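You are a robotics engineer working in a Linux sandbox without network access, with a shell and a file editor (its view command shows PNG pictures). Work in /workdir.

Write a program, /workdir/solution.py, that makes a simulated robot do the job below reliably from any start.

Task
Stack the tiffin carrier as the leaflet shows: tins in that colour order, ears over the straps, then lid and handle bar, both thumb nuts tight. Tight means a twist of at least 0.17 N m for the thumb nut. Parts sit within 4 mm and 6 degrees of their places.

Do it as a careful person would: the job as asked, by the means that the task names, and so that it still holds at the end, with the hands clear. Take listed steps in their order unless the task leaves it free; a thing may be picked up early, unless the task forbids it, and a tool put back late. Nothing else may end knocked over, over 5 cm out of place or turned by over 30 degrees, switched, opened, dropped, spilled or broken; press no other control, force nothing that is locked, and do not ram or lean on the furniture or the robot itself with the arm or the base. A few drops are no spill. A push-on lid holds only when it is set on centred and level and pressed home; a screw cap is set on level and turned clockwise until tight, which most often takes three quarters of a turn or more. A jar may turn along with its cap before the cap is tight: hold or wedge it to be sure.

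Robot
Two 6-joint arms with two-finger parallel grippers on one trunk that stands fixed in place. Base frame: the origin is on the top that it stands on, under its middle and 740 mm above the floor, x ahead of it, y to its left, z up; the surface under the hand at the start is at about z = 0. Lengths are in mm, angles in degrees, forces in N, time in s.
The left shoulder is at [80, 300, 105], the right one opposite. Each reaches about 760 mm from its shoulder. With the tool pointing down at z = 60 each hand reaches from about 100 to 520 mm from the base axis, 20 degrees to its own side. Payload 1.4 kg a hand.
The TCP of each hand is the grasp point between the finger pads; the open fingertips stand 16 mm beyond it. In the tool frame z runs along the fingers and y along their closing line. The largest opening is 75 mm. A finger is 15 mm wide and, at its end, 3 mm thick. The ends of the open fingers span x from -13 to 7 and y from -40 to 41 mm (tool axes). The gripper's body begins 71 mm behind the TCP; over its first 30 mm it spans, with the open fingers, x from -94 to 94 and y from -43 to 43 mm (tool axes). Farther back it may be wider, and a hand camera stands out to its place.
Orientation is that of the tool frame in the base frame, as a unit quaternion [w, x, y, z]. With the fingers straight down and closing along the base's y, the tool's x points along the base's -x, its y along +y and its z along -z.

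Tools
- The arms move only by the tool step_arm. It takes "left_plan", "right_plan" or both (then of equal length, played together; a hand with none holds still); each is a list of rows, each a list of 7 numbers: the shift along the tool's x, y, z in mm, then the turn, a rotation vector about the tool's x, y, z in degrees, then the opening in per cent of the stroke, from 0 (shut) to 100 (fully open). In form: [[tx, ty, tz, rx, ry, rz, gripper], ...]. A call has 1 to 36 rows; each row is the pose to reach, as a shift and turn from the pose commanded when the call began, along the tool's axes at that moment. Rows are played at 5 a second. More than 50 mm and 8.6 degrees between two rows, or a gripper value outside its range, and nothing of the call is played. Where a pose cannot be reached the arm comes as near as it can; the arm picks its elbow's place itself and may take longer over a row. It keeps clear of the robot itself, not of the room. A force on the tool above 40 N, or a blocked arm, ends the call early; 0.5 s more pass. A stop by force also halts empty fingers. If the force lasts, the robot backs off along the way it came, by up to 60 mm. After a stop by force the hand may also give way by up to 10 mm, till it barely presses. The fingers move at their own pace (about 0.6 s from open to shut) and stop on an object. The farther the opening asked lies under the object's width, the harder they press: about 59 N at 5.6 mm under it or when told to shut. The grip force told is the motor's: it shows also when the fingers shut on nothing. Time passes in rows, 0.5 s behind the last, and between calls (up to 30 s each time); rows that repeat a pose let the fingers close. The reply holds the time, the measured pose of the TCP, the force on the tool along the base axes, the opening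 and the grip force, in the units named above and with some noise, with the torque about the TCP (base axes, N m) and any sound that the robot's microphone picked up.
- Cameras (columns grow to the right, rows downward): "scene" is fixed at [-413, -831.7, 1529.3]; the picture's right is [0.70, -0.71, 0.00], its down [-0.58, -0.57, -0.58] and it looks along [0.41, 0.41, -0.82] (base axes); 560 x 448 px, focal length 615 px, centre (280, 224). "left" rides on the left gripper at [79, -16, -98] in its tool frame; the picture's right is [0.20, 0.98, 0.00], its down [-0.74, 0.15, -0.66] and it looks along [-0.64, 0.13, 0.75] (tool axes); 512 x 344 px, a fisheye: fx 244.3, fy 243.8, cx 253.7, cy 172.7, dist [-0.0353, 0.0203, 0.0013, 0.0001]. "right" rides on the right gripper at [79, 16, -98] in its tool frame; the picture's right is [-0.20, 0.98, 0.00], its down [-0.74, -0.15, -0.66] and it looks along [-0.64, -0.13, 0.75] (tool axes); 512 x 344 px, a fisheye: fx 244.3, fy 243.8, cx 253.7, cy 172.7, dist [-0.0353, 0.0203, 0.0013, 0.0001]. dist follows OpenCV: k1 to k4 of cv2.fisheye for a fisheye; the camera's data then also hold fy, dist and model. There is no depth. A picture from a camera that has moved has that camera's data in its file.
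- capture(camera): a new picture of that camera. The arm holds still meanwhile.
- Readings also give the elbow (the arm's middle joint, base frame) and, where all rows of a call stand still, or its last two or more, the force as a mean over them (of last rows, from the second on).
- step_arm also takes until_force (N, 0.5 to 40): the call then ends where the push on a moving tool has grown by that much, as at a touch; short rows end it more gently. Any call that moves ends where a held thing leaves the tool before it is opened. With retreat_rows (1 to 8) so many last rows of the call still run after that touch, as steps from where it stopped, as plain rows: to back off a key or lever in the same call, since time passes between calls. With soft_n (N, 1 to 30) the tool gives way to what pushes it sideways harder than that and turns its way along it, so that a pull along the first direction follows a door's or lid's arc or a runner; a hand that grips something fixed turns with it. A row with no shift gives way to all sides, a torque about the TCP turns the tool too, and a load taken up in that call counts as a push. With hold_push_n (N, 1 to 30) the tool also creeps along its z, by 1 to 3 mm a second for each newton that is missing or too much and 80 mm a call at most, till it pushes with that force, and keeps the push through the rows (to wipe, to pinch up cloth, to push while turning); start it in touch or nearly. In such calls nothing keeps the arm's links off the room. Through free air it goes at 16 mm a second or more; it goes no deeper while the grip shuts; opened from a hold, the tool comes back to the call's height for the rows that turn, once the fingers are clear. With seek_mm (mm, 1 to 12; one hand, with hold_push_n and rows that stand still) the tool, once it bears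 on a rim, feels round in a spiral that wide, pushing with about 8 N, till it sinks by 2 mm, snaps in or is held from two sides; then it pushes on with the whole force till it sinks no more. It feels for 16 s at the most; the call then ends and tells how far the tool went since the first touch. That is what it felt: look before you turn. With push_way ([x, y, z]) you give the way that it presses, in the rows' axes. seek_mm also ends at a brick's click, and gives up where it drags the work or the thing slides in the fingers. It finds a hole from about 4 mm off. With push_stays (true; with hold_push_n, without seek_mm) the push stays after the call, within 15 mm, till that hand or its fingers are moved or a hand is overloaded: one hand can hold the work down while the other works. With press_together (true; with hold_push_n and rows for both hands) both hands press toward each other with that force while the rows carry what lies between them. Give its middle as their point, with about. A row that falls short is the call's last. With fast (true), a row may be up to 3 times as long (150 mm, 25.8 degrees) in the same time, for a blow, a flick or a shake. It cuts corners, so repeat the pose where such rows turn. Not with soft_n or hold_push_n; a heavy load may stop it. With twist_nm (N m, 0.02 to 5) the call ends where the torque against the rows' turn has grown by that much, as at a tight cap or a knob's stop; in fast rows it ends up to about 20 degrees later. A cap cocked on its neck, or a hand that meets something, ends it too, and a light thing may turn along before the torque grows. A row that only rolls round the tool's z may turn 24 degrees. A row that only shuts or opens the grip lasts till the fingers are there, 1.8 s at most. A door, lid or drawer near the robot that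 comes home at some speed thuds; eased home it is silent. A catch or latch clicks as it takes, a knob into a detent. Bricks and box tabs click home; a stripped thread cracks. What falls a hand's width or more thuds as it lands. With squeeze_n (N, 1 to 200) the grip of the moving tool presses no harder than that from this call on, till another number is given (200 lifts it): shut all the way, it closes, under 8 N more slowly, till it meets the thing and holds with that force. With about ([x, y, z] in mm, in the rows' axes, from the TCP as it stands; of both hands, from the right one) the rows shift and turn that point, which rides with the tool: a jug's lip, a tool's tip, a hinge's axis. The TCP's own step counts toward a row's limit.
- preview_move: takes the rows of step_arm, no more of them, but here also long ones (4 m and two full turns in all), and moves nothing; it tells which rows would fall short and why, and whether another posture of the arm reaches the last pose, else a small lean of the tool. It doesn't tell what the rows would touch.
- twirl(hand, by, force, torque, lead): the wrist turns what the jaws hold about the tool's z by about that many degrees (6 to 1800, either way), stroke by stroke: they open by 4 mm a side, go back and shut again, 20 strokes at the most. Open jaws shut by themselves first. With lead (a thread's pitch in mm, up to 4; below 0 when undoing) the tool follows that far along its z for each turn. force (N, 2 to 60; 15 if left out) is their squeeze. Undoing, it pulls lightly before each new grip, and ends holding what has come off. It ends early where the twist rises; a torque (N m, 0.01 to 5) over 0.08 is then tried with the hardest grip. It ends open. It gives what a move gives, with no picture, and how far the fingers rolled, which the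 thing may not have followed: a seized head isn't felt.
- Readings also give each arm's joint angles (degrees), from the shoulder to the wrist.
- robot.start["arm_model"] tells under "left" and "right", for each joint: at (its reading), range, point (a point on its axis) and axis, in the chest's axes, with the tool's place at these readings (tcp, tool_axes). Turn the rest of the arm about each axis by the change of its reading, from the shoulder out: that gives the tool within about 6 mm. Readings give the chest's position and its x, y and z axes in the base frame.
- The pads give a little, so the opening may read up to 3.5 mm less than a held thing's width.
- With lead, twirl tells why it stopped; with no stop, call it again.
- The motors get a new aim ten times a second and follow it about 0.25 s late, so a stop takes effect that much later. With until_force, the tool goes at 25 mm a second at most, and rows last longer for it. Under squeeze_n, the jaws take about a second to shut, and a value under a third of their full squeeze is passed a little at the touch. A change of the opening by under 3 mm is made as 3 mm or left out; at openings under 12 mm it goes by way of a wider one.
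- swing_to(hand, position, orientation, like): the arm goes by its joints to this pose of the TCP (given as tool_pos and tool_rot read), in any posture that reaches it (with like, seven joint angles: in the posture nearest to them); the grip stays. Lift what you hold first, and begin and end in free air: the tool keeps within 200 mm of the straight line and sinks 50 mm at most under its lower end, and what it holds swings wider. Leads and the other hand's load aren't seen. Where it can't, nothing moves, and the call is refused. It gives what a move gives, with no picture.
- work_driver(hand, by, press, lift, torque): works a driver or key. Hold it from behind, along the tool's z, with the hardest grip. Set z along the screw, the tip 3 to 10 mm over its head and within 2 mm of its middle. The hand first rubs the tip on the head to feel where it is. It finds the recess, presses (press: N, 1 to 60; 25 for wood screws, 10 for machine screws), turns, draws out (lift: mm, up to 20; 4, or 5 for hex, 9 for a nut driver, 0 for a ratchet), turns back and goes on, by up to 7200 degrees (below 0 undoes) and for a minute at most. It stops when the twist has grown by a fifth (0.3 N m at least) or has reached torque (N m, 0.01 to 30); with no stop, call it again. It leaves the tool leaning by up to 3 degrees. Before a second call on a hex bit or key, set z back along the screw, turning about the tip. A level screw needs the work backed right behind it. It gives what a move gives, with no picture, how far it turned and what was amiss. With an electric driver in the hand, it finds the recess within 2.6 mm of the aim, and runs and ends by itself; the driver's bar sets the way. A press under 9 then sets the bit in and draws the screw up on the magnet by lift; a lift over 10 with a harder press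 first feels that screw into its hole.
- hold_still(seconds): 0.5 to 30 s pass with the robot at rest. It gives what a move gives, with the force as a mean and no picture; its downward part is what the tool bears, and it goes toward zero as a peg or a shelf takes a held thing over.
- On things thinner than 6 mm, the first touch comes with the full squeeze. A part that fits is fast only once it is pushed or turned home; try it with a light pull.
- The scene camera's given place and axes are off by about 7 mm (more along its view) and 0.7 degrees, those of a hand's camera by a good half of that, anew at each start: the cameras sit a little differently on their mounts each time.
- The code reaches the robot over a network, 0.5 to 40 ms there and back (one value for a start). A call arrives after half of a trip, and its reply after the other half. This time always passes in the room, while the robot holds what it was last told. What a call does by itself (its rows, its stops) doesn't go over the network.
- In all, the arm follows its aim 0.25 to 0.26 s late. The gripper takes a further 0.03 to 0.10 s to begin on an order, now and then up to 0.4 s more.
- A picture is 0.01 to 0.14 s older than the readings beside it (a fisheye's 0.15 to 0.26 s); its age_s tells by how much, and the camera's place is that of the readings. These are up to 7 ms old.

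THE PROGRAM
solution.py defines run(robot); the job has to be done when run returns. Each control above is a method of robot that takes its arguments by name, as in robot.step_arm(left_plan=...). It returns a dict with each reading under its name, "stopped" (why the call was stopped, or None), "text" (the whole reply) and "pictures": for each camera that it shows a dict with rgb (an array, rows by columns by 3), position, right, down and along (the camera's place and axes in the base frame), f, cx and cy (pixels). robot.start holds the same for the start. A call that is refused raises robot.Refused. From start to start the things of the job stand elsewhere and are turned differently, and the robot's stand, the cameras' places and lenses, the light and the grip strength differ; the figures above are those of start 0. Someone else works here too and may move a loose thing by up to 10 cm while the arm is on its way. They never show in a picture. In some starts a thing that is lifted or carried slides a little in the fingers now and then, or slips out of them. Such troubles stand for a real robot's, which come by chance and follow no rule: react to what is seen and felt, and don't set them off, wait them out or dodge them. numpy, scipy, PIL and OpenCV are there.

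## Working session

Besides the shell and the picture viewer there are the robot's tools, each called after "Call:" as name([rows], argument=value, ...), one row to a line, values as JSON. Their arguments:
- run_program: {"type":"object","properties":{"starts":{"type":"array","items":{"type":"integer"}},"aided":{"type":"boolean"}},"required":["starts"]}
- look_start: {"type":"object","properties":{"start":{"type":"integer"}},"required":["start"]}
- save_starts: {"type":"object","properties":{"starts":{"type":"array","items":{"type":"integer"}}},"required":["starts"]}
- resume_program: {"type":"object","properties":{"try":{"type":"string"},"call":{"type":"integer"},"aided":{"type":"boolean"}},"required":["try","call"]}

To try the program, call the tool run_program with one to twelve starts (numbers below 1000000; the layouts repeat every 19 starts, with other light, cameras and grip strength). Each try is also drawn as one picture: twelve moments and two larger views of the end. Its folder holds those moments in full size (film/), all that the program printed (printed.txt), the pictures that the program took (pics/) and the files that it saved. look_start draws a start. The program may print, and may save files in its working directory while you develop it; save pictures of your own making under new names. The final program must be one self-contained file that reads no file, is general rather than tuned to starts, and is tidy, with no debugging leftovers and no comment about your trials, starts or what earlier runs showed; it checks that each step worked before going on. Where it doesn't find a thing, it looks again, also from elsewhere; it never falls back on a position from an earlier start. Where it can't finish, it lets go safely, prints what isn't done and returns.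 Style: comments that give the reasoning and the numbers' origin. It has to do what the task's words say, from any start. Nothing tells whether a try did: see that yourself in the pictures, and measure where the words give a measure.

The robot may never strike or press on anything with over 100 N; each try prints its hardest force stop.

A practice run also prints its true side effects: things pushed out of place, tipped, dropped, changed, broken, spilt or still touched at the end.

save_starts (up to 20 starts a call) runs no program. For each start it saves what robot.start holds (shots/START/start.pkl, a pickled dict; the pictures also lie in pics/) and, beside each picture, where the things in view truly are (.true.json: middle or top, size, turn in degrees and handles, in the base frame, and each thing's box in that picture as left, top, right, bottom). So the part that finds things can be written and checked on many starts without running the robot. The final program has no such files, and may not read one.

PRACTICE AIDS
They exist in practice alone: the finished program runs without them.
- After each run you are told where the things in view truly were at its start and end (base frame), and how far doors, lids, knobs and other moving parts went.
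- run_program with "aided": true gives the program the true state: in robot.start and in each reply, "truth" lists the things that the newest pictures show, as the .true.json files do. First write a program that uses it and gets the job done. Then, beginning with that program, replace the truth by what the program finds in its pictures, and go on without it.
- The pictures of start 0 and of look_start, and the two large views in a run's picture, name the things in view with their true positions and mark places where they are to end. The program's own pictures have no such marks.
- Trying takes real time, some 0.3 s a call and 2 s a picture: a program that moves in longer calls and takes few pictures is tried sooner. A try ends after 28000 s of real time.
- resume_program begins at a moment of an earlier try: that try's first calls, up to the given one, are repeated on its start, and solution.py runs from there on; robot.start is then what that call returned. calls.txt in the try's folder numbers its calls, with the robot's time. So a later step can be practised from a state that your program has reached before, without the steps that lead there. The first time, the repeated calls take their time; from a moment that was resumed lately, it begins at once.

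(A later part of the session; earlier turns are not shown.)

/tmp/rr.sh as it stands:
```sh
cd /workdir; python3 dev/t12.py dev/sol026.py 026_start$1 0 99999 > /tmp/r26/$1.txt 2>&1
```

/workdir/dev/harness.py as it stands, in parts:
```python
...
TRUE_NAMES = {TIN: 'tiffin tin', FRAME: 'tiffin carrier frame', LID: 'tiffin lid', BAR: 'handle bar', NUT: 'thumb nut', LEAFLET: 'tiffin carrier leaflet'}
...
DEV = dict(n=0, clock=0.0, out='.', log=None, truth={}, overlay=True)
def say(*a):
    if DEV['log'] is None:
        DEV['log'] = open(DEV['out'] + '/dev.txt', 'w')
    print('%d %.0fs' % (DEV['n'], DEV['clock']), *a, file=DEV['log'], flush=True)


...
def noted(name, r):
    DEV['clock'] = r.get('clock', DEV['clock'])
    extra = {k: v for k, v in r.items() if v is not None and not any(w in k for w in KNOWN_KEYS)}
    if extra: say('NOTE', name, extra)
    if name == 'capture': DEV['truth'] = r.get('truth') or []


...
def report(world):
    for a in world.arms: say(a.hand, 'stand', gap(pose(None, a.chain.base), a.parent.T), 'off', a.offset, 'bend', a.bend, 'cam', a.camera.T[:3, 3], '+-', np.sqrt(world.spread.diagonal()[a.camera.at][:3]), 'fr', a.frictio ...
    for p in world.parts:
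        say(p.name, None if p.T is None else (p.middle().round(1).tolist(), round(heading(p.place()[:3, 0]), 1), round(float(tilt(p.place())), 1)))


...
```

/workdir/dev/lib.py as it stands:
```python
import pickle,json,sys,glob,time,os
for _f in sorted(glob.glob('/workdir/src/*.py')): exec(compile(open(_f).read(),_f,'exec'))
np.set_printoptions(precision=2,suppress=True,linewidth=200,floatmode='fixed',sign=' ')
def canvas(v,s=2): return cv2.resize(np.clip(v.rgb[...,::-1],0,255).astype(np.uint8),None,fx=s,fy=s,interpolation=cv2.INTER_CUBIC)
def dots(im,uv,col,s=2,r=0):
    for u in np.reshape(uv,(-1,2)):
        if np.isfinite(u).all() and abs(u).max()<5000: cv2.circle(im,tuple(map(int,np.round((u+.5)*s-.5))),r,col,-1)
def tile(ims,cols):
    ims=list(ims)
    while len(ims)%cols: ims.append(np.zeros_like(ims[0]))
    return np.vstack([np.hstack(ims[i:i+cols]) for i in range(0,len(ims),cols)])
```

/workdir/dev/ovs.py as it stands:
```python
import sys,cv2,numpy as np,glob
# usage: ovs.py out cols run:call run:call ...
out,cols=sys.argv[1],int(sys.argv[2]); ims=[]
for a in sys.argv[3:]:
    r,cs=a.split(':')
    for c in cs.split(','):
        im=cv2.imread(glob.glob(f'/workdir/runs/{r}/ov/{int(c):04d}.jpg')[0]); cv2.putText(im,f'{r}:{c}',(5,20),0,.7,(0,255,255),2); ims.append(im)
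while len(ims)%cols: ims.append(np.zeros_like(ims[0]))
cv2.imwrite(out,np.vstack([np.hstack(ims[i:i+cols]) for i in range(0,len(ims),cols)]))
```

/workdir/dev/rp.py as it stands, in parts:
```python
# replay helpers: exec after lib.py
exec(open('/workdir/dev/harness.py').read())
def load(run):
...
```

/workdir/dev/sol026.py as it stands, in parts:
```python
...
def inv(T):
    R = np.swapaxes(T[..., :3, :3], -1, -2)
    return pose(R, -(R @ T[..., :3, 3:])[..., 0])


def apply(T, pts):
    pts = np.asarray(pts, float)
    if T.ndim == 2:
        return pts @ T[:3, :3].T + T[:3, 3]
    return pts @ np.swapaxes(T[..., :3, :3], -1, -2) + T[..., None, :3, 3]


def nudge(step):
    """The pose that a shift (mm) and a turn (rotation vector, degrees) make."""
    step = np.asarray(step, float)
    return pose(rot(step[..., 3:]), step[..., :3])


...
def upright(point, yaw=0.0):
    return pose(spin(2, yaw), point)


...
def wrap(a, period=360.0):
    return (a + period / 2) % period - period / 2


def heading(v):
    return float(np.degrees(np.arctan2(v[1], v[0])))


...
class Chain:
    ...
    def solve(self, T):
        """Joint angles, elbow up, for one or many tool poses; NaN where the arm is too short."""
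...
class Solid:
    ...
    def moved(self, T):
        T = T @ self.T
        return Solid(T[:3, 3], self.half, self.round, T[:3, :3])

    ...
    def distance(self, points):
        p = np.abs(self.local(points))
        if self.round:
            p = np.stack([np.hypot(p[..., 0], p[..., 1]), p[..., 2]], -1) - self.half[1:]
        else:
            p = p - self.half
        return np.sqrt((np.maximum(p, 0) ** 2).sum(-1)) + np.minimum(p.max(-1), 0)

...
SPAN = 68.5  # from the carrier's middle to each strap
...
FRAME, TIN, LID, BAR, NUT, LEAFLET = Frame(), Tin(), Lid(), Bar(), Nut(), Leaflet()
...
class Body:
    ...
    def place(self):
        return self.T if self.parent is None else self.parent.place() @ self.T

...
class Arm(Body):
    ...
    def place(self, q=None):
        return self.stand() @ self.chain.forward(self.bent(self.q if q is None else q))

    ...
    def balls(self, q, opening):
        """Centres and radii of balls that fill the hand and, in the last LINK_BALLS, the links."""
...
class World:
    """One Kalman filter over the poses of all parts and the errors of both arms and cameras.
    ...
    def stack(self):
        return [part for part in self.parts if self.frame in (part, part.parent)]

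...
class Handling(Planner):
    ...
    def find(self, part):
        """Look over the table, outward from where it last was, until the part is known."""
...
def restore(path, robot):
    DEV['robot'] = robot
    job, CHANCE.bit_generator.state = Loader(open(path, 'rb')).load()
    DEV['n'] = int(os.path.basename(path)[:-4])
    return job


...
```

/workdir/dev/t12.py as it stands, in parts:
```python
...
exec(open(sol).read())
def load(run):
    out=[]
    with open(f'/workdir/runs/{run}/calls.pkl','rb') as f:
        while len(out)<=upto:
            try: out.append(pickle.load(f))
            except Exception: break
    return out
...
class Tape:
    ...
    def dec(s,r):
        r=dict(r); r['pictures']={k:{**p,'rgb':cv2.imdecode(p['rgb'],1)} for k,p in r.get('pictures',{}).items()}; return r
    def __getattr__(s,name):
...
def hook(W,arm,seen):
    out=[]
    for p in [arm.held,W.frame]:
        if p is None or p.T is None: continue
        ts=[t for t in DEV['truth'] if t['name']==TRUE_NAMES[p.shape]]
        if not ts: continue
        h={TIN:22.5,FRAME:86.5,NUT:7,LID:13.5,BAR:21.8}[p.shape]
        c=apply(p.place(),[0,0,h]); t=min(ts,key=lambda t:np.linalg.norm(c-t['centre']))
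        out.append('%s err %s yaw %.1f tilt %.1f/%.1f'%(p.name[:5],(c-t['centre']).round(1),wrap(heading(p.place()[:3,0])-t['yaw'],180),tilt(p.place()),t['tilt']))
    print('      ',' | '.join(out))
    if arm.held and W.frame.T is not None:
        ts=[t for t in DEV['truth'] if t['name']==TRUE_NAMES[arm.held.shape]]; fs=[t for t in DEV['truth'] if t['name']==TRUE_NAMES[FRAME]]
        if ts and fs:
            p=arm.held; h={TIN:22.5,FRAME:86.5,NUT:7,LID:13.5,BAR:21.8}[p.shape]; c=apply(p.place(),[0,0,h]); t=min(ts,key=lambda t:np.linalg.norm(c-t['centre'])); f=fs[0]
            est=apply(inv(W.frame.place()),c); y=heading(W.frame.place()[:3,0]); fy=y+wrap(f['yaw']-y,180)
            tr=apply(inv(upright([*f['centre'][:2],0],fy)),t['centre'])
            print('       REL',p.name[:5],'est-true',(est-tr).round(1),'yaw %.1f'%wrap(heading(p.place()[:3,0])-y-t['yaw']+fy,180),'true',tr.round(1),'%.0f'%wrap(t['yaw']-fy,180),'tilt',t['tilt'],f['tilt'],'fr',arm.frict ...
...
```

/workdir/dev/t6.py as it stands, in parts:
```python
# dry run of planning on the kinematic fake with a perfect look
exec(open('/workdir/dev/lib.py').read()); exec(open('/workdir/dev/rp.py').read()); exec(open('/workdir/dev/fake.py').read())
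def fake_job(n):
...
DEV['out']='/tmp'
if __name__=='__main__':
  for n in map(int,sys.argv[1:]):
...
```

View /tmp/a.jpg

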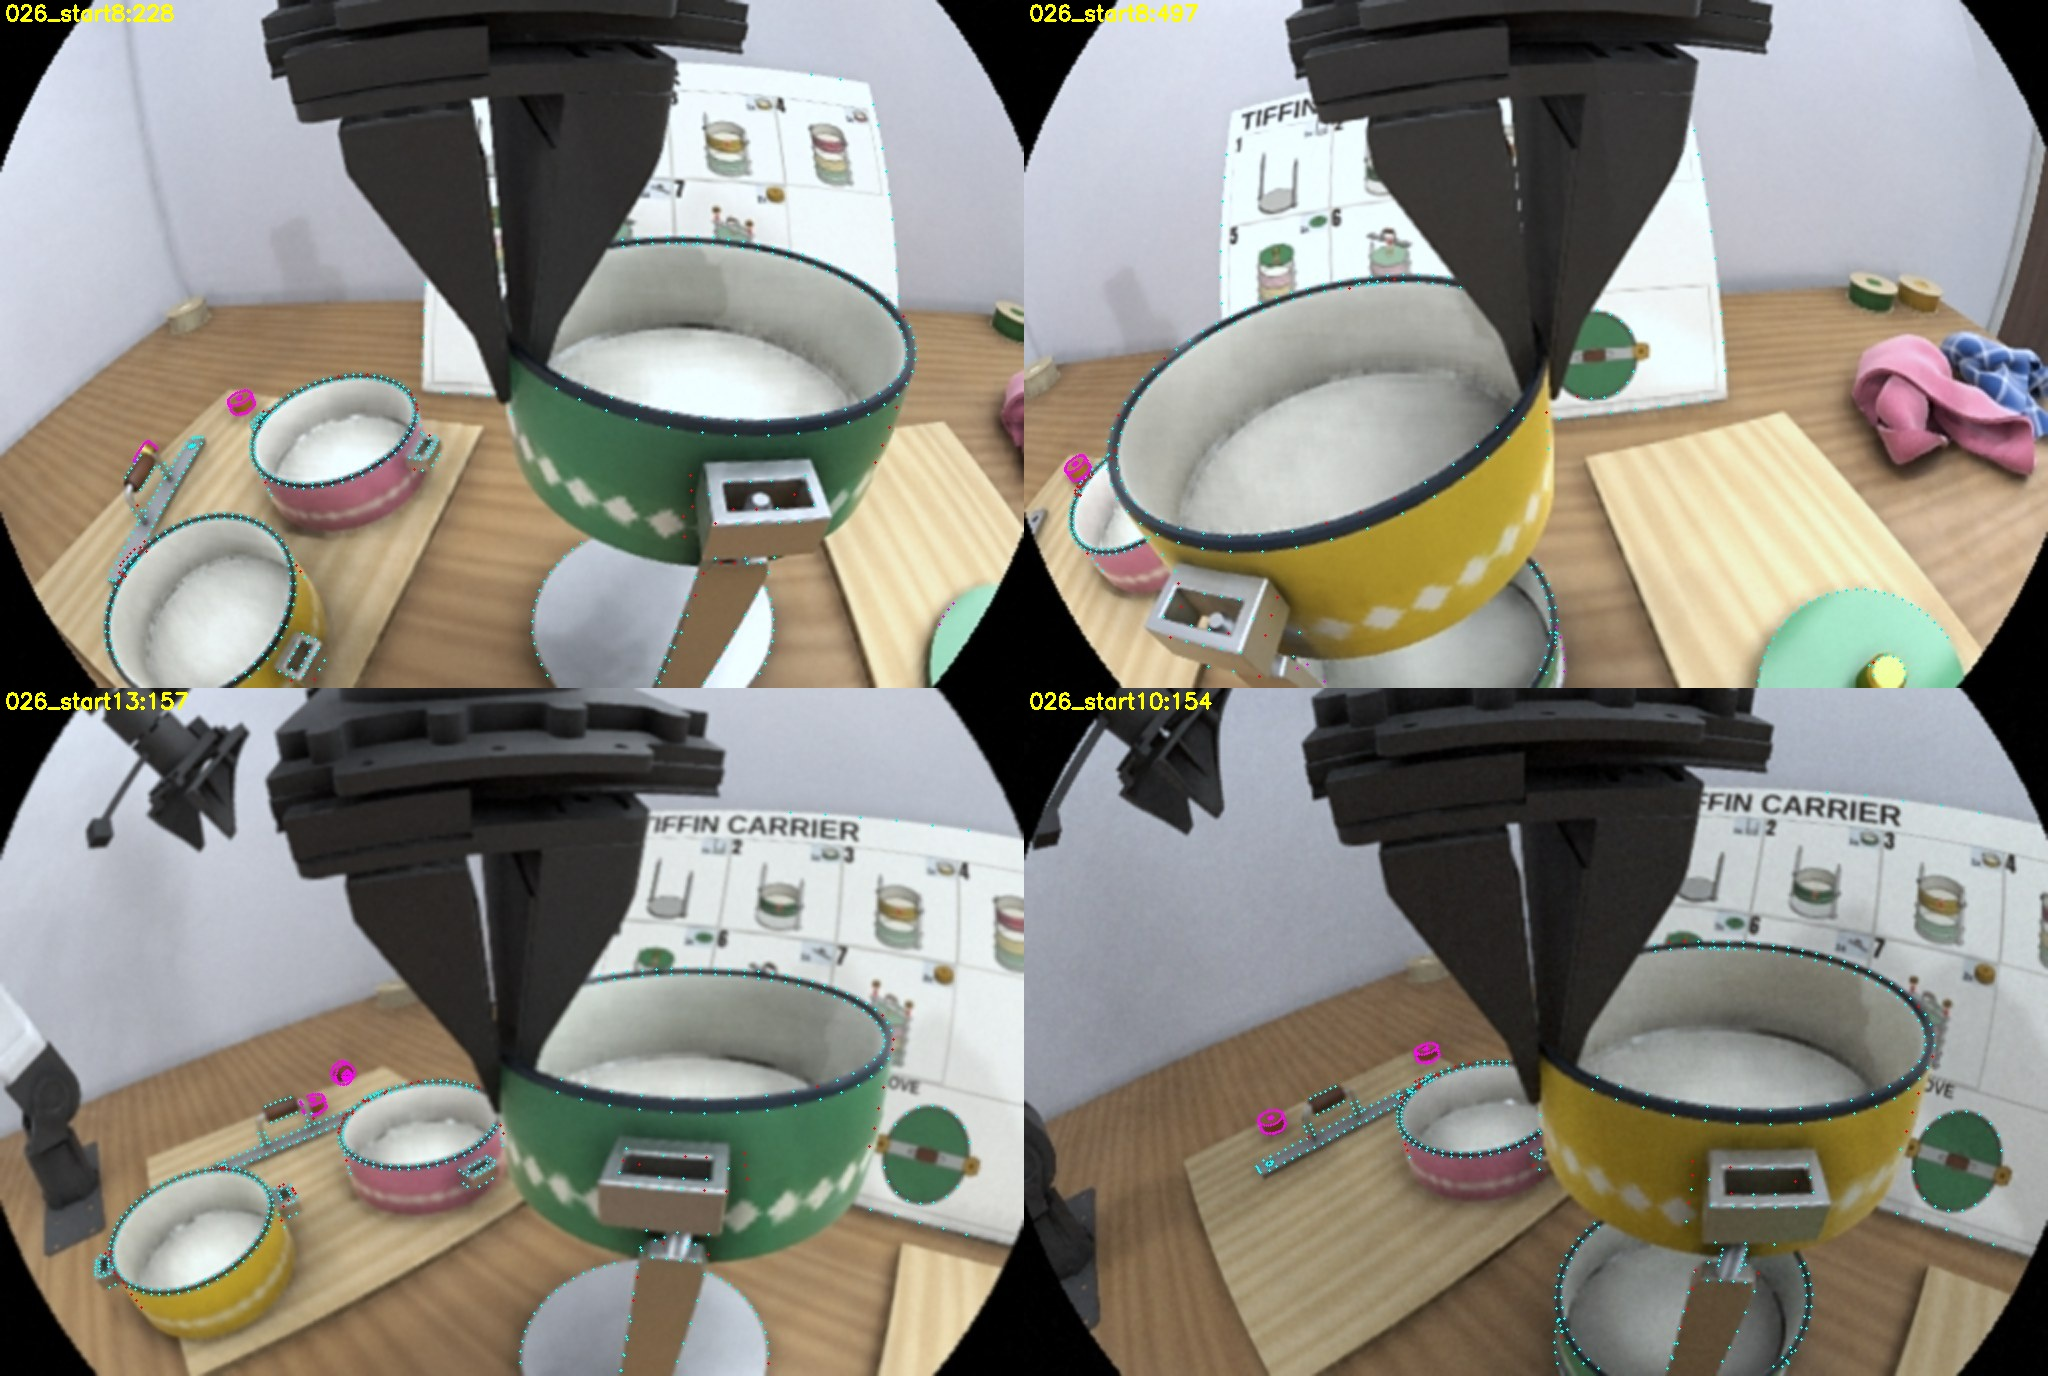

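```bash
cd /workdir; export OMP_NUM_THREADS=1 OPENBLAS_NUM_THREADS=1; pkill -f rr.sh; pkill xargs; pkill -f t12.py
cat > dev/events.py <<'EOF'


def log_events():
    depth = [0]
    def wrap_(name):
        inner = getattr(World, name)
        def outer(self, *a):
            if not depth[0] and DEV.get('events'):
                enc = lambda x: ('B', self.bodies.index(x)) if isinstance(x, Body) else x
                pickle.dump((DEV['n'], name, [enc(x) for x in a], self.settling, [(arm.q, arm.travelled.copy(), arm.width) for arm in self.arms], [f.name for f in traceback.extract_stack()[-9:-1]]), DEV['events']); DEV['events'].flush()
            depth[0] += 1
            try: return inner(self, *a)
            finally: depth[0] -= 1
        setattr(World, name, outer)
    for name in ('loosen', 'hand_over', 'assume', 'forget', 'look', 'search_stack'): wrap_(name)


log_events()
EOF
python3 - <<'EOF'
s=open('/workdir/dev/t12.py').read()
s=s.replace("def load(run):","""if 'log_events' not in globals(): exec(open('/workdir/dev/events.py').read())
if not ck and upto>9999: DEV['events']=open(f'/workdir/runs/{run_}/events.pkl','wb')
def load(run):""")
open('/workdir/dev/t12.py','w').write(s)
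EOF
(printf "10\n8\n3\n4\n6\n11\n17\n2\n7\n16\n13\n18\n" | xargs -P2 -n1 sh /tmp/rr.sh) > /dev/null 2>&1 &
cat > dev/truthcmp.py <<'EOF'


def truth_pose(part):
    h = {TIN: 22.5, FRAME: 86.5, NUT: 7, LID: 13.5, BAR: 21.8, LEAFLET: 130}[part.shape]
    ts = [t for t in DEV['truth'] if t['name'] == TRUE_NAMES[part.shape]]
    if not ts or part.T is None: return None
    c = apply(part.place(), [0, 0, h])
    return c, min(ts, key=lambda t: np.linalg.norm(c - t['centre']))


def rel_error(W, p):
    """(estimate - truth) of a part in the frame's axes, yaw error, true place, true yaw, tilts."""
    a, b = truth_pose(p), truth_pose(W.frame)
    if a and b:
        (c, t), (_, f) = a, b
        y = heading(W.frame.place()[:3, 0]); fy = y + wrap(f['yaw'] - y, 180)
        tr = apply(inv(upright([*f['centre'][:2], 0], fy)), t['centre'])
        return apply(inv(W.frame.place()), c) - tr, 0 if p.shape.round else wrap(heading(p.place()[:3, 0]) - y - t['yaw'] + fy, 180), tr, wrap(t['yaw'] - fy, 180), t['tilt'], f['tilt']
EOF
cat > dev/t13.py <<'EOF'
# usage: t13.py run [upto] [overlay] ; runs the present perception through a run's recorded events
exec(open('/workdir/dev/lib.py').read()); exec(open('/workdir/dev/harness.py').read())
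if 'rel_error' not in globals(): exec(open('/workdir/dev/truthcmp.py').read())
def stream(path):
    with open(path,'rb') as f:
        while True:
            try: yield pickle.load(f)
            except Exception: return
def dec(r):
    r=dict(r); r['pictures']={k:{**p,'rgb':cv2.imdecode(p['rgb'],1)} for k,p in r.get('pictures',{}).items()}; return r
class Rp:
    class Refused(Exception): pass
    def __init__(s,calls): s.calls,s.start,s.i=calls,dec(calls[0][2]),0
    def hold_still(s,**k): return s.calls[s.i-1][2]
    def capture(s,**k): noted('capture',s.calls[s.i][2]); return dec(s.calls[s.i][2])
def rerun(run_,upto=10**9,overlay=False,each=None,skip=lambda n,stack:False):
    calls=list(stream(f'/workdir/runs/{run_}/calls.pkl')); rb=Rp(calls); W=World(rb)
    DEV.update(out=f'/tmp/rp/{run_}',log=None,overlay=overlay); os.makedirs(DEV['out'],exist_ok=True)
    for n,name,a,W.settling,arms,stack in stream(f'/workdir/runs/{run_}/events.pkl'):
        if n>upto: break
        a=[W.bodies[x[1]] if isinstance(x,tuple) else x for x in a]
        for arm,(arm.q,arm.travelled,arm.width) in zip(W.arms,arms): pass
        rb.i=DEV['n']=n+2*(name=='look')
        if name=='look' and skip(n+2,stack): continue
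        try: r=getattr(W,name)(*a)
        except Setback as e: say('SKIP',name,e); continue
        if name=='look':
            for arm in W.arms:
                e=arm.held and rel_error(W,arm.held)
                if e: say('   REL',arm.held.name.split()[-1],e[0].round(1),'yaw %.1f'%e[1],'true',e[2].round(1),'%.0f'%e[3],'tilt',*e[4:],stack[-4:])
            if each: each(W,a[0],r,stack)
    report(W)
    return W
if __name__=='__main__' and len(sys.argv)>1 and sys.argv[0].endswith('t13.py'):
    rerun(sys.argv[1],int(sys.argv[2]) if len(sys.argv)>2 else 10**9,len(sys.argv)>3)
EOF
grep -v "frame err\|TRUTH" runs/026_start6/dev.txt | awk '$1>=700 && $1<=745' | cut -c1-200; echo;  grep -v "frame err\|TRUTH" runs/026_start2/dev.txt | awk '$1>=2185 && $1<=2200 || $1>2300 && $1<2312 || $1>2360 && $1 <2371' | cut -c1-200
```

```text
710 1091s settle 11 [-0.06 -2.11  0.52  0.08 -0.09 -0.02]
726 1104s twist [0.07 0.10 0.15 0.13 0.28 0.10 0.13 0.28 0.19 0.22 0.07 0.11 0.56 0.24 0.12] friction 0.10
730 1107s look l 0.7 lid3:0.78/52/6 tin1:0.62/19/3M fra4:0.81/27/3M lea5:1.00/48/3 | nut7:0.63/57/-1 nut8:0.61/36/-1
732 1109s look l 0.8 lid3:0.91/52/3 tin2:0.84/23/10 tin1:0.84/41/6 nut8:0.83/46/4 fra4:0.80/21/1 lea5:1.00/48/1 | nut7:0.67/58/-1
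734 1111s look l 0.3 lid3:0.89/52/2 tin2:0.86/20/5 tin1:0.74/29/4 fra4:0.80/21/1 lea5:1.00/48/0 | nut7:0.64/71/-1 nut8:0.72/48/-1
734 1111s SETBACK the thumb nut isn't to be seen on its stud ['tighten', 'tighten', 'measure']
744 1126s look r 0.3 lid3:0.88/48/1 tin2:0.72/63/32 nut7:0.86/65/1 bar6:0.88/41/2M fra4:0.75/61/16 lea5:1.00/24/4 | tin1:0.54/24/-1 tin0:0.47/43/-1
744 1126s   sits thumb nut True [ 0.72  0.30 -3.80 -0.78 -0.36 -0.00] rise -3.7
744 1126s stroke 22 135.0

2191 2223s twist [0.05 0.05 0.03 0.07 0.05 0.04 0.08 0.28 0.12 0.08 0.38 0.14 0.12 0.18 0.23] friction 0.11
2195 2226s look l 0.5 lid3:0.86/35/7 tin1:0.71/63/17 tin2:0.86/33/6 nut8:0.73/53/7 fra4:0.64/39/2 lea5:0.98/39/7 | nut7:0.64/62/-1 bar6:0.40/46/-1
2197 2228s look l 0.8 lid3:0.86/35/4 tin1:0.68/61/8 tin2:0.86/33/3 fra4:0.75/39/2 lea5:1.00/39/3 | nut7:0.69/62/-1 bar6:0.33/46/-1 nut8:0.65/53/-1
2199 2230s look l 0.8 lid3:0.85/38/3 tin1:0.69/63/6 tin2:0.89/33/4 tin0:0.65/24/2 fra4:0.64/39/3 lea5:0.95/39/4 | nut7:0.69/60/-1 bar6:0.40/46/-1 nut8:0.64/53/-1
2199 2230s SETBACK the thumb nut isn't to be seen on its stud ['tighten', 'tighten', 'measure']
2303 2337s twist [0.18 0.23 0.20 0.36 0.37 0.33] friction 0.10
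2307 2340s look l 0.6 lid3:0.92/35/4 tin1:0.72/62/14 tin2:0.85/32/5 tin0:0.64/23/1 nut8:0.78/53/8 fra4:0.75/37/1 lea5:1.00/41/8 | nut7:0.65/50/-1 bar6:0.37/39/-1
2309 2342s look l 0.7 lid3:0.89/36/3 tin1:0.71/61/2 tin2:0.81/34/4 tin0:0.64/23/0 nut8:0.79/54/4 fra4:0.75/37/2 lea5:1.00/41/2 | nut7:0.69/50/-1 bar6:0.40/38/-1
2311 2344s look l 0.7 lid3:0.86/40/6 tin1:0.70/65/3 tin2:0.83/34/4 tin0:0.64/23/1 nut8:0.79/54/2 fra4:0.75/37/3 lea5:1.00/41/1 | nut7:0.71/49/-1 bar6:0.39/36/-1
2311 2344s SETBACK the thumb nut isn't to be seen on its stud ['tighten', 'tighten', 'measure']
2366 2415s look l 0.6 lid3:0.92/35/2 tin1:0.80/47/4 tin2:0.86/33/4 nut8:0.82/54/7 fra4:0.70/33/3 lea5:1.00/39/2 | nut7:0.60/45/-1 bar6:0.54/39/-1
2368 2417s look l 0.6 lid3:0.84/35/2 tin1:0.81/46/2 tin2:0.86/33/3 nut8:0.80/54/5 fra4:0.67/34/2 lea5:1.00/39/1 | nut7:0.70/45/-1 bar6:0.45/38/-1
2370 2418s look l 0.6 lid3:0.88/38/5 tin1:0.69/60/3 tin2:0.86/33/4 nut8:0.82/54/4 fra4:0.80/34/1 lea5:1.00/40/1 | nut7:0.70/45/-1 bar6:0.47/38/-1
2370 2418s SETBACK the thumb nut isn't to be seen on its stud ['tighten', 'tighten', 'measure']
```

```bash
cd /workdir; rm -f /tmp/a.jpg; python3 dev/ovs.py /tmp/a.jpg 2 026_start6:734 026_start2:2307; python3 -c "
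import cv2,numpy as np; im=cv2.imread('/tmp/a.jpg'); cv2.imwrite('/tmp/a.jpg',np.hstack([im[220:,150:900],im[220:,1174:1924]]))"; grep -v "TRUTH" runs/026_start17/dev.txt | awk '$1>=160 && $1<=215' | cut -c1-200 | grep -v " aim "
```

```text
160 198s look r 0.4 tin1:0.97/102/1M tin0:0.98/52/0 fra4:0.79/43/0 lea5:0.96/26/5 bar6:0.84/41/3 | 
164 201s look r 0.2 tin1:0.99/102/0 tin0:0.94/49/4 fra4:0.80/44/0 lea5:1.00/25/0 bar6:0.83/50/4 | 
166 203s dipped [-0.73  0.84] [-1.73 -0.69 -8.06 -1.74 -0.27 -9.35] [-0.4, 0.5, -0.3]
168 204s look r 0.2 tin1:0.99/100/0 tin0:0.97/67/5 fra4:0.87/60/1 lea5:0.96/23/2 bar6:0.83/40/2 | 
168 204s   seen [-1.24  1.14 -8.37 -1.24  0.79 -9.80]
171 208s look r 0.2 tin1:1.00/99/0 tin0:0.92/36/3 fra4:0.88/86/4 lea5:0.95/20/3 bar6:0.85/31/2 | 
171 208s   near [-1.26  1.49  5.38  0.50  0.15 -0.72] [1.9, 0.5, -1.0]
181 215s settle 10 [-0.50 -0.37 -0.11 -0.11 -0.07 -0.30]
184 218s look r 0.2 tin1:1.00/95/4 tin0:0.87/36/1 tin2:0.70/18/2 fra4:0.82/75/3 lea5:0.95/20/5 bar6:0.65/29/2 | 
184 218s   down [ 0.36 -0.21 -0.23 -0.19 -0.14 -0.25] [-0.2, -0.7, 6.1]
188 222s look r 0.4 tin1:0.94/126/5 tin0:0.74/36/1 tin2:0.88/86/2 fra4:0.67/72/2 lea5:0.93/28/2 bar6:0.75/34/3 | 
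192 226s look r 0.2 tin1:0.95/132/1 tin0:0.62/32/2 tin2:0.85/138/3 fra4:0.75/126/5 lea5:1.00/40/5 bar6:0.90/60/1 | 
192 226s   sits tin True [ 0.48 -0.87 -0.35 -0.46 -0.14 -0.27] rise 0.1
192 226s CHECKPOINT 4
192 226s order [1.00]
192 226s best r 331 room 13.0 margin 17.2 cost 0.0 [ 35.00  -1.00  -3.00 -19.00   5.00  15.00]
192 226s best r 313 room 12.0 margin 16.4 cost 0.0 [ 36.00  -0.00  -4.00 -18.00   4.00  15.00]
195 231s look r 1.4 bar6:0.98/63/9 nut7:1.00/37/2 nut8:0.94/60/0 | tin2:0.57/146/-1 nut8:0.50/75/-1
195 231s SETBACK the tin isn't where it was ['stack_tin', 'bring', 'take']
200 239s look r 1.3 bar6:0.95/56/3 lea5:0.94/45/3 | tin1:0.18/130/-1 tin0:0.05/55/-1 fra4:0.08/158/-1
203 245s look r 0.7 lid3:0.94/31/2 tin1:0.96/129/2 tin0:0.66/66/6 fra4:0.86/105/1M lea5:1.00/27/9 tin2:0.87/112/0 | 
203 245s order [0.99]
203 245s best r 234 room 23.8 margin 12.9 cost 0.0 [ 56.00   5.00 -10.00 -15.00 -13.00 -30.00]
203 245s best r 212 room 23.8 margin 13.7 cost 0.0 [ 56.00   5.00 -10.00 -16.00 -16.00 -35.00]
206 252s look r 0.2 tin1:0.96/49/6 tin2:0.93/145/8 bar6:0.95/35/4 | 
207 253s settle 0 [ 0.36 -0.43  1.62  0.22 -0.08 -0.11]
208 254s closed tin 2.4 54.9 [-0.04  0.60 -0.25 -0.44  0.06 -0.16]
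211 257s look r 0.4 tin1:0.89/52/3 tin2:0.96/112/9 | 
211 257s in hand [ 3.06  2.58  1.07 -0.40 -0.11  3.16] [0.82 0.66 0.79 0.28 0.23 0.42] sag [ 0.01 -0.03 -0.02 -0.08  0.00  0.02]
214 263s look r 0.4 tin2:0.93/113/1 tin1:0.97/56/4 fra4:0.67/45/5 bar6:0.99/76/2 lea5:0.95/18/0 | 
```

View /tmp/a.jpg

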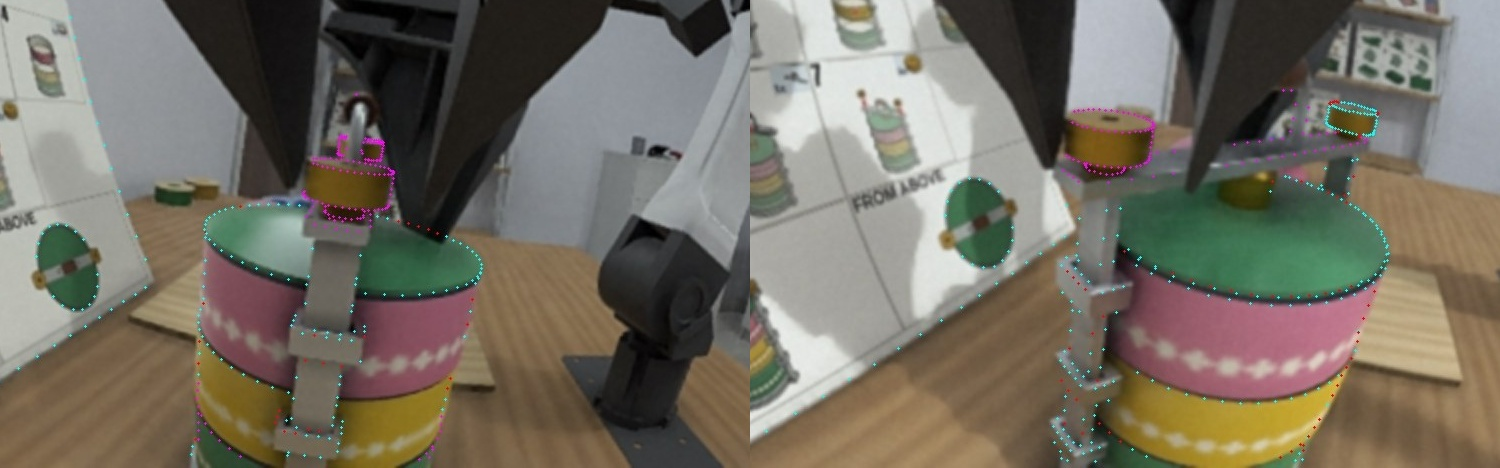

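```bash
cd /workdir; cat > dev/tr.py <<'EOF'
# usage: tr.py run from to [names...] ; calls with forces, and the truth at the pictures
import sys,pickle,numpy as np
run,lo,hi=sys.argv[1],int(sys.argv[2]),int(sys.argv[3]); names=sys.argv[4:]
with open(f'/workdir/runs/{run}/calls.pkl','rb') as f:
    for i in range(hi+1):
        try: n,k,r=pickle.load(f)
        except Exception: break
        if i<lo or n=='hold_still': continue
        if n=='capture': print(i,'cap',k['camera'][0],[(t['name'].split()[-1],*map(int,t['centre']),int(t['yaw']),t['tilt']) for t in r.get('truth') or [] if any(x in t['name'] for x in names)])
        elif 'refused' in r: print(i,n,r)
        else:
            h=k.get('hand') or ('left' if 'left_plan' in k else 'right')
            print(i,'%.0fs'%r['clock'],n[:5],h[0],len(k.get(h+'_plan',[])),np.round(r[h+'_tool_pos']).astype(int),'F',r[h+'_contact_force'],'w',r[h+'_gripper_width'],(r['stopped'] or '')[:70],r.get('heard') or '')
EOF
python3 dev/tr.py 026_start17 188 206 frame tin; echo; python3 dev/tr.py 026_start8 94 104 tin;  python3 dev/tr.py 026_start8 391 402 tin; echo; python3 dev/tr.py 026_start11 166 178 tin; echo; python3 dev/tr.py 026_start16 1920 1932 lid
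```

```text
188 cap r [('frame', 353, -159, 86, -88, 0), ('tin', 354, -160, 31, -88, 0), ('tin', 354, -159, 72, -88, 0), ('tin', 426, 32, 31, -83, 0)]
189 223s step_ r 2 [ 303 -145  164] F [-1.6, 0.2, -1.6] w 16.2  
190 225s step_ r 4 [ 314 -172  191] F [-3.1, 0.0, -4.2] w 75.0  
192 cap r [('frame', 353, -159, 86, -88, 0), ('tin', 354, -160, 31, -88, 0), ('tin', 354, -159, 72, -88, 0), ('tin', 426, 32, 31, -83, 0)]
193 230s step_ r 9 [365  72 113] F [-5.3, -2.4, 3.7] w 22.4  
195 cap r [('frame', 327, -16, 104, -149, 58), ('tin', 320, -62, 73, -149, 58), ('tin', 324, -28, 97, -149, 57), ('tin', 429, 34, 31, -84, 0)]
198 238s step_ r 8 [282 -88 180] F [1.0, 1.9, 2.9] w 74.6  
200 cap r [('frame', 278, -96, 86, 178, 0), ('tin', 278, -96, 31, 178, 0), ('tin', 278, -96, 72, 179, 0), ('tin', 433, 36, 31, -83, 0)]
201 244s step_ r 7 [ 273 -257  176] F [1.4, 0.4, 1.5] w 74.6  
203 cap r [('frame', 278, -96, 86, 178, 0), ('tin', 278, -96, 31, 178, 0), ('tin', 278, -96, 72, 179, 0), ('tin', 433, 36, 31, -83, 0)]
204 250s step_ r 17 [381  16  94] F [1.8, 0.4, 1.9] w 22.3  
206 cap r [('frame', 278, -96, 86, 178, 0), ('tin', 278, -96, 31, 178, 0), ('tin', 278, -96, 72, 179, 0), ('tin', 433, 36, 31, -83, 0)]

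94 154s step_ r 1 [ 423 -202   53] F [-0.9, 0.5, 0.1] w 22.4  
95 154s step_ r 1 [ 423 -202   53] F [-1.5, 0.0, -0.2] w 22.4  
96 156s step_ r 2 [ 423 -202   53] F [-2.6, -0.3, 0.2] w 2.0  
97 157s step_ r 6 [ 418 -202   87] F [-1.5, 0.3, -3.1] w 2.0  
99 cap r [('tin', 427, -262, 65, 154, 2), ('tin', 271, 158, 31, -94, 0), ('tin', 420, 148, 31, -94, 0)]
100 161s step_ r 11 [ 383 -140  205] F [0.0, -0.2, -0.2] w 0.0 stopped in row 5 (right hand): the held thing left the tool; the comma 
102 163s step_ r 2 [ 383 -140  205] F [0.8, -0.7, 0.0] w 17.1  
103 164s swing r 0 [ 383 -140  205] F [0.7, -1.0, 0.0] w 17.1  
104 165s step_ r 5 [ 384 -140  236] F [-2.4, -0.6, -3.2] w 17.1  
391 cap r [('tin', 427, -255, 31, 170, 0), ('tin', 271, 158, 31, -94, 0), ('tin', 420, 148, 31, -94, 0)]
392 431s step_ r 6 [ 404 -200   56] F [0.4, 0.0, 1.7] w 22.4  
393 433s step_ r 2 [ 404 -200   56] F [0.3, 0.1, 0.5] w 2.5  
394 434s step_ r 6 [ 400 -200   97] F [2.6, 1.0, -3.2] w 2.5  
396 cap r [('tin', 424, -254, 70, 172, 1), ('tin', 271, 158, 31, -94, 0), ('tin', 420, 148, 31, -94, 0)]
397 438s step_ r 11 [ 387 -159  194] F [0.0, 0.0, 0.7] w 0.0 stopped in row 4 (right hand): the held thing left the tool; the comma 
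399 440s step_ r 2 [ 387 -159  194] F [0.1, 1.4, -0.2] w 17.1  
400 441s swing r 0 [ 387 -159  194] F [-0.3, -0.9, -0.6] w 17.1  
401 442s step_ r 5 [ 387 -160  227] F [-3.2, -1.4, -2.8] w 17.1  

166 cap r [('tin', 360, -141, 31, -69, 0), ('tin', 360, -141, 72, -69, 0), ('tin', 377, 50, 31, -90, 0)]
167 219s step_ r 13 [331 108 102] F [0.8, 0.8, 1.8] w 23.1  
169 cap r [('tin', 360, -141, 31, -69, 0), ('tin', 360, -141, 72, -69, 0), ('tin', 377, 50, 31, -90, 0)]
170 222s step_ r 5 [328 109  63] F [0.5, 0.8, 2.6] w 23.1  
171 223s step_ r 2 [328 110  63] F [1.7, 1.1, 3.3] w 3.3  
172 225s step_ r 6 [328 106  97] F [1.1, 0.0, -2.4] w 0.0 stopped in row 5 (right hand): the held thing left the tool; the comma 
174 227s step_ r 2 [328 106  96] F [-0.4, -0.1, -0.8] w 16.9  
175 228s swing r 0 [329 106  96] F [-0.1, -0.1, 0.4] w 16.9  
176 230s step_ r 5 [329 105 127] F [-1.6, -3.5, -2.3] w 16.9  
178 cap r [('tin', 360, -141, 31, -69, 0), ('tin', 360, -141, 72, -69, 0), ('tin', 376, 48, 31, -86, 0)]

1920 cap r [('lid', 226, -376, 22, 25, 0)]
1921 1624s step_ r 6 [ 222 -369   39] F [0.7, 1.6, 1.2] w 39.0  
1922 1625s step_ r 2 [ 222 -369   39] F [-0.7, -0.1, 2.0] w 20.5  
1923 1627s step_ r 6 [ 220 -368   81] F [-0.5, 0.2, -2.9] w 20.5  
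1925 cap r [('lid', 223, -375, 64, 25, 0)]
1926 1630s step_ r 14 [ 255 -335  140] F [1.1, 0.2, 0.3] w 0.0 stopped in row 4 (right hand): the held thing left the tool; the comma 
1928 1632s step_ r 2 [ 255 -335  140] F [1.0, 0.6, -0.2] w 33.0  
1929 1633s swing r 0 [ 255 -335  140] F [-0.6, -0.4, 0.4] w 33.0  
1930 1635s step_ r 5 [ 254 -334  173] F [-0.2, -0.8, -2.8] w 33.0  
1932 cap r [('lid', 231, -361, 22, 32, 0)]
```

```bash
cd /workdir; export OMP_NUM_THREADS=1 OPENBLAS_NUM_THREADS=1; cat > /tmp/t.py <<'EOF'
exec(open('/workdir/dev/t13.py').read())
calls=[c for c,_ in zip(stream('/workdir/runs/026_start17/calls.pkl'),range(200))]
job=restore('/workdir/runs/026_start17/ck/192.pkl',Rp(calls)); a=job.right; W=job.world
rows=np.array(calls[193][1]['right_plan']); q=a.chain.solve(a.sent@nudge(rows[:,:6])); q=np.vstack([a.q,q])
print('studs',apply(W.frame.place(),[[SPAN,0,173],[-SPAN,0,173]]))
qq=np.vstack([np.linspace(x,y,3,endpoint=False) for x,y in zip(q[:-1],q[1:])])
for x in qq:
    c,r=a.balls(x[None],75); d=np.min([s.moved(W.frame.place()).distance(c[0]) for s in FRAME.solids],0)-r; i=np.argmin(d)
    c2,r2=a.balls(x[None],22); d2=(np.min([s.moved(W.frame.place()).distance(c2[0]) for s in FRAME.solids],0)-r2).min()
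    print(x.round(0),a.place(x)[:3,3].round(0),'d75 %.0f d22 %.0f'%(d[i],d2),i,c[0,i].round(0))
EOF
python3 /tmp/t.py | head -22; rm -f /tmp/a.jpg; python3 dev/ovs.py /tmp/a.jpg 2 026_start17:192,195;  python3 -c "
import cv2; im=cv2.imread('/tmp/a.jpg'); cv2.imwrite('/tmp/a.jpg',cv2.resize(im,None,fx=.7,fy=.7))"; ls runs/026_start17 runs/026_start17/film
```

```text
studs [[ 345.60  -86.13  172.84]
 [ 350.41 -223.04  173.06]]
[ 20.00  -3.00   2.00 -14.00  22.00  46.00] [ 304.00 -169.00  191.00] d75 33 d22 54 32 [ 339.00 -190.00  189.00]
[ 21.00  -2.00   1.00 -14.00  21.00  45.00] [ 309.00 -165.00  191.00] d75 36 d22 54 32 [ 343.00 -186.00  188.00]
[ 22.00  -1.00   0.00 -15.00  21.00  44.00] [ 313.00 -161.00  190.00] d75 38 d22 54 42 [ 349.00 -186.00  197.00]
[ 22.00   0.00  -0.00 -16.00  20.00  43.00] [ 317.00 -157.00  189.00] d75 42 d22 56 42 [ 353.00 -181.00  196.00]
[ 23.00   2.00  -2.00 -16.00  20.00  42.00] [ 323.00 -149.00  187.00] d75 48 d22 51 42 [ 358.00 -174.00  194.00]
[ 25.00   4.00  -3.00 -17.00  19.00  40.00] [ 329.00 -142.00  185.00] d75 51 d22 41 17 [ 299.00 -112.00  191.00]
[ 26.00   5.00  -4.00 -18.00  18.00  38.00] [ 334.00 -134.00  182.00] d75 42 d22 31 17 [ 305.00 -103.00  188.00]
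[ 27.00   8.00  -6.00 -19.00  17.00  36.00] [ 340.00 -123.00  179.00] d75 32 d22 18 17 [312.00 -93.00 184.00]
[ 29.00  10.00  -8.00 -20.00  16.00  34.00] [ 346.00 -112.00  175.00] d75 24 d22 6 1 [315.00 -85.00 167.00]
[ 30.00  12.00  -9.00 -20.00  15.00  32.00] [ 352.00 -101.00  171.00] d75 19 d22 -3 3 [320.00 -77.00 161.00]
[ 32.00  14.00 -11.00 -21.00  14.00  31.00] [357.00 -90.00 167.00] d75 20 d22 -2 15 [321.00 -72.00 159.00]
[ 33.00  16.00 -12.00 -22.00  13.00  29.00] [361.00 -79.00 163.00] d75 24 d22 2 23 [325.00 -62.00 160.00]
[ 34.00  18.00 -14.00 -23.00  12.00  27.00] [365.00 -67.00 158.00] d75 32 d22 13 43 [326.00 -54.00 173.00]
[ 36.00  20.00 -15.00 -24.00  11.00  25.00] [368.00 -55.00 154.00] d75 39 d22 22 53 [327.00 -43.00 180.00]
[ 37.00  21.00 -17.00 -25.00  10.00  23.00] [371.00 -44.00 149.00] d75 41 d22 32 81 [365.00 -63.00 229.00]
[ 38.00  23.00 -18.00 -26.00   9.00  22.00] [374.00 -32.00 144.00] d75 42 d22 40 81 [366.00 -50.00 224.00]
[ 40.00  25.00 -20.00 -26.00   8.00  20.00] [376.00 -20.00 139.00] d75 44 d22 44 90 [ 300.00 -116.00  208.00]
[ 41.00  27.00 -21.00 -27.00   7.00  18.00] [377.00  -9.00 133.00] d75 36 d22 36 90 [ 300.00 -103.00  203.00]
[ 42.00  29.00 -22.00 -28.00   6.00  16.00] [ 378.00    3.00  128.00] d75 31 d22 31 90 [300.00 -91.00 197.00]
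[ 43.00  30.00 -24.00 -29.00   5.00  15.00] [ 379.00   15.00  122.00] d75 29 d22 29 90 [299.00 -78.00 191.00]
runs/026_start17:
calls.pkl
calls.txt
ck
dev.txt
film
film.png
ov
pics
printed.txt
solution.py

runs/026_start17/film:
00_0s.png
01_46s.png
02_100s.png
03_140s.png
04_196s.png
05_302s.png
06_413s.png
07_639s.png
08_754s.png
09_884s.png
10_1094s.png
11_1249s.png
```

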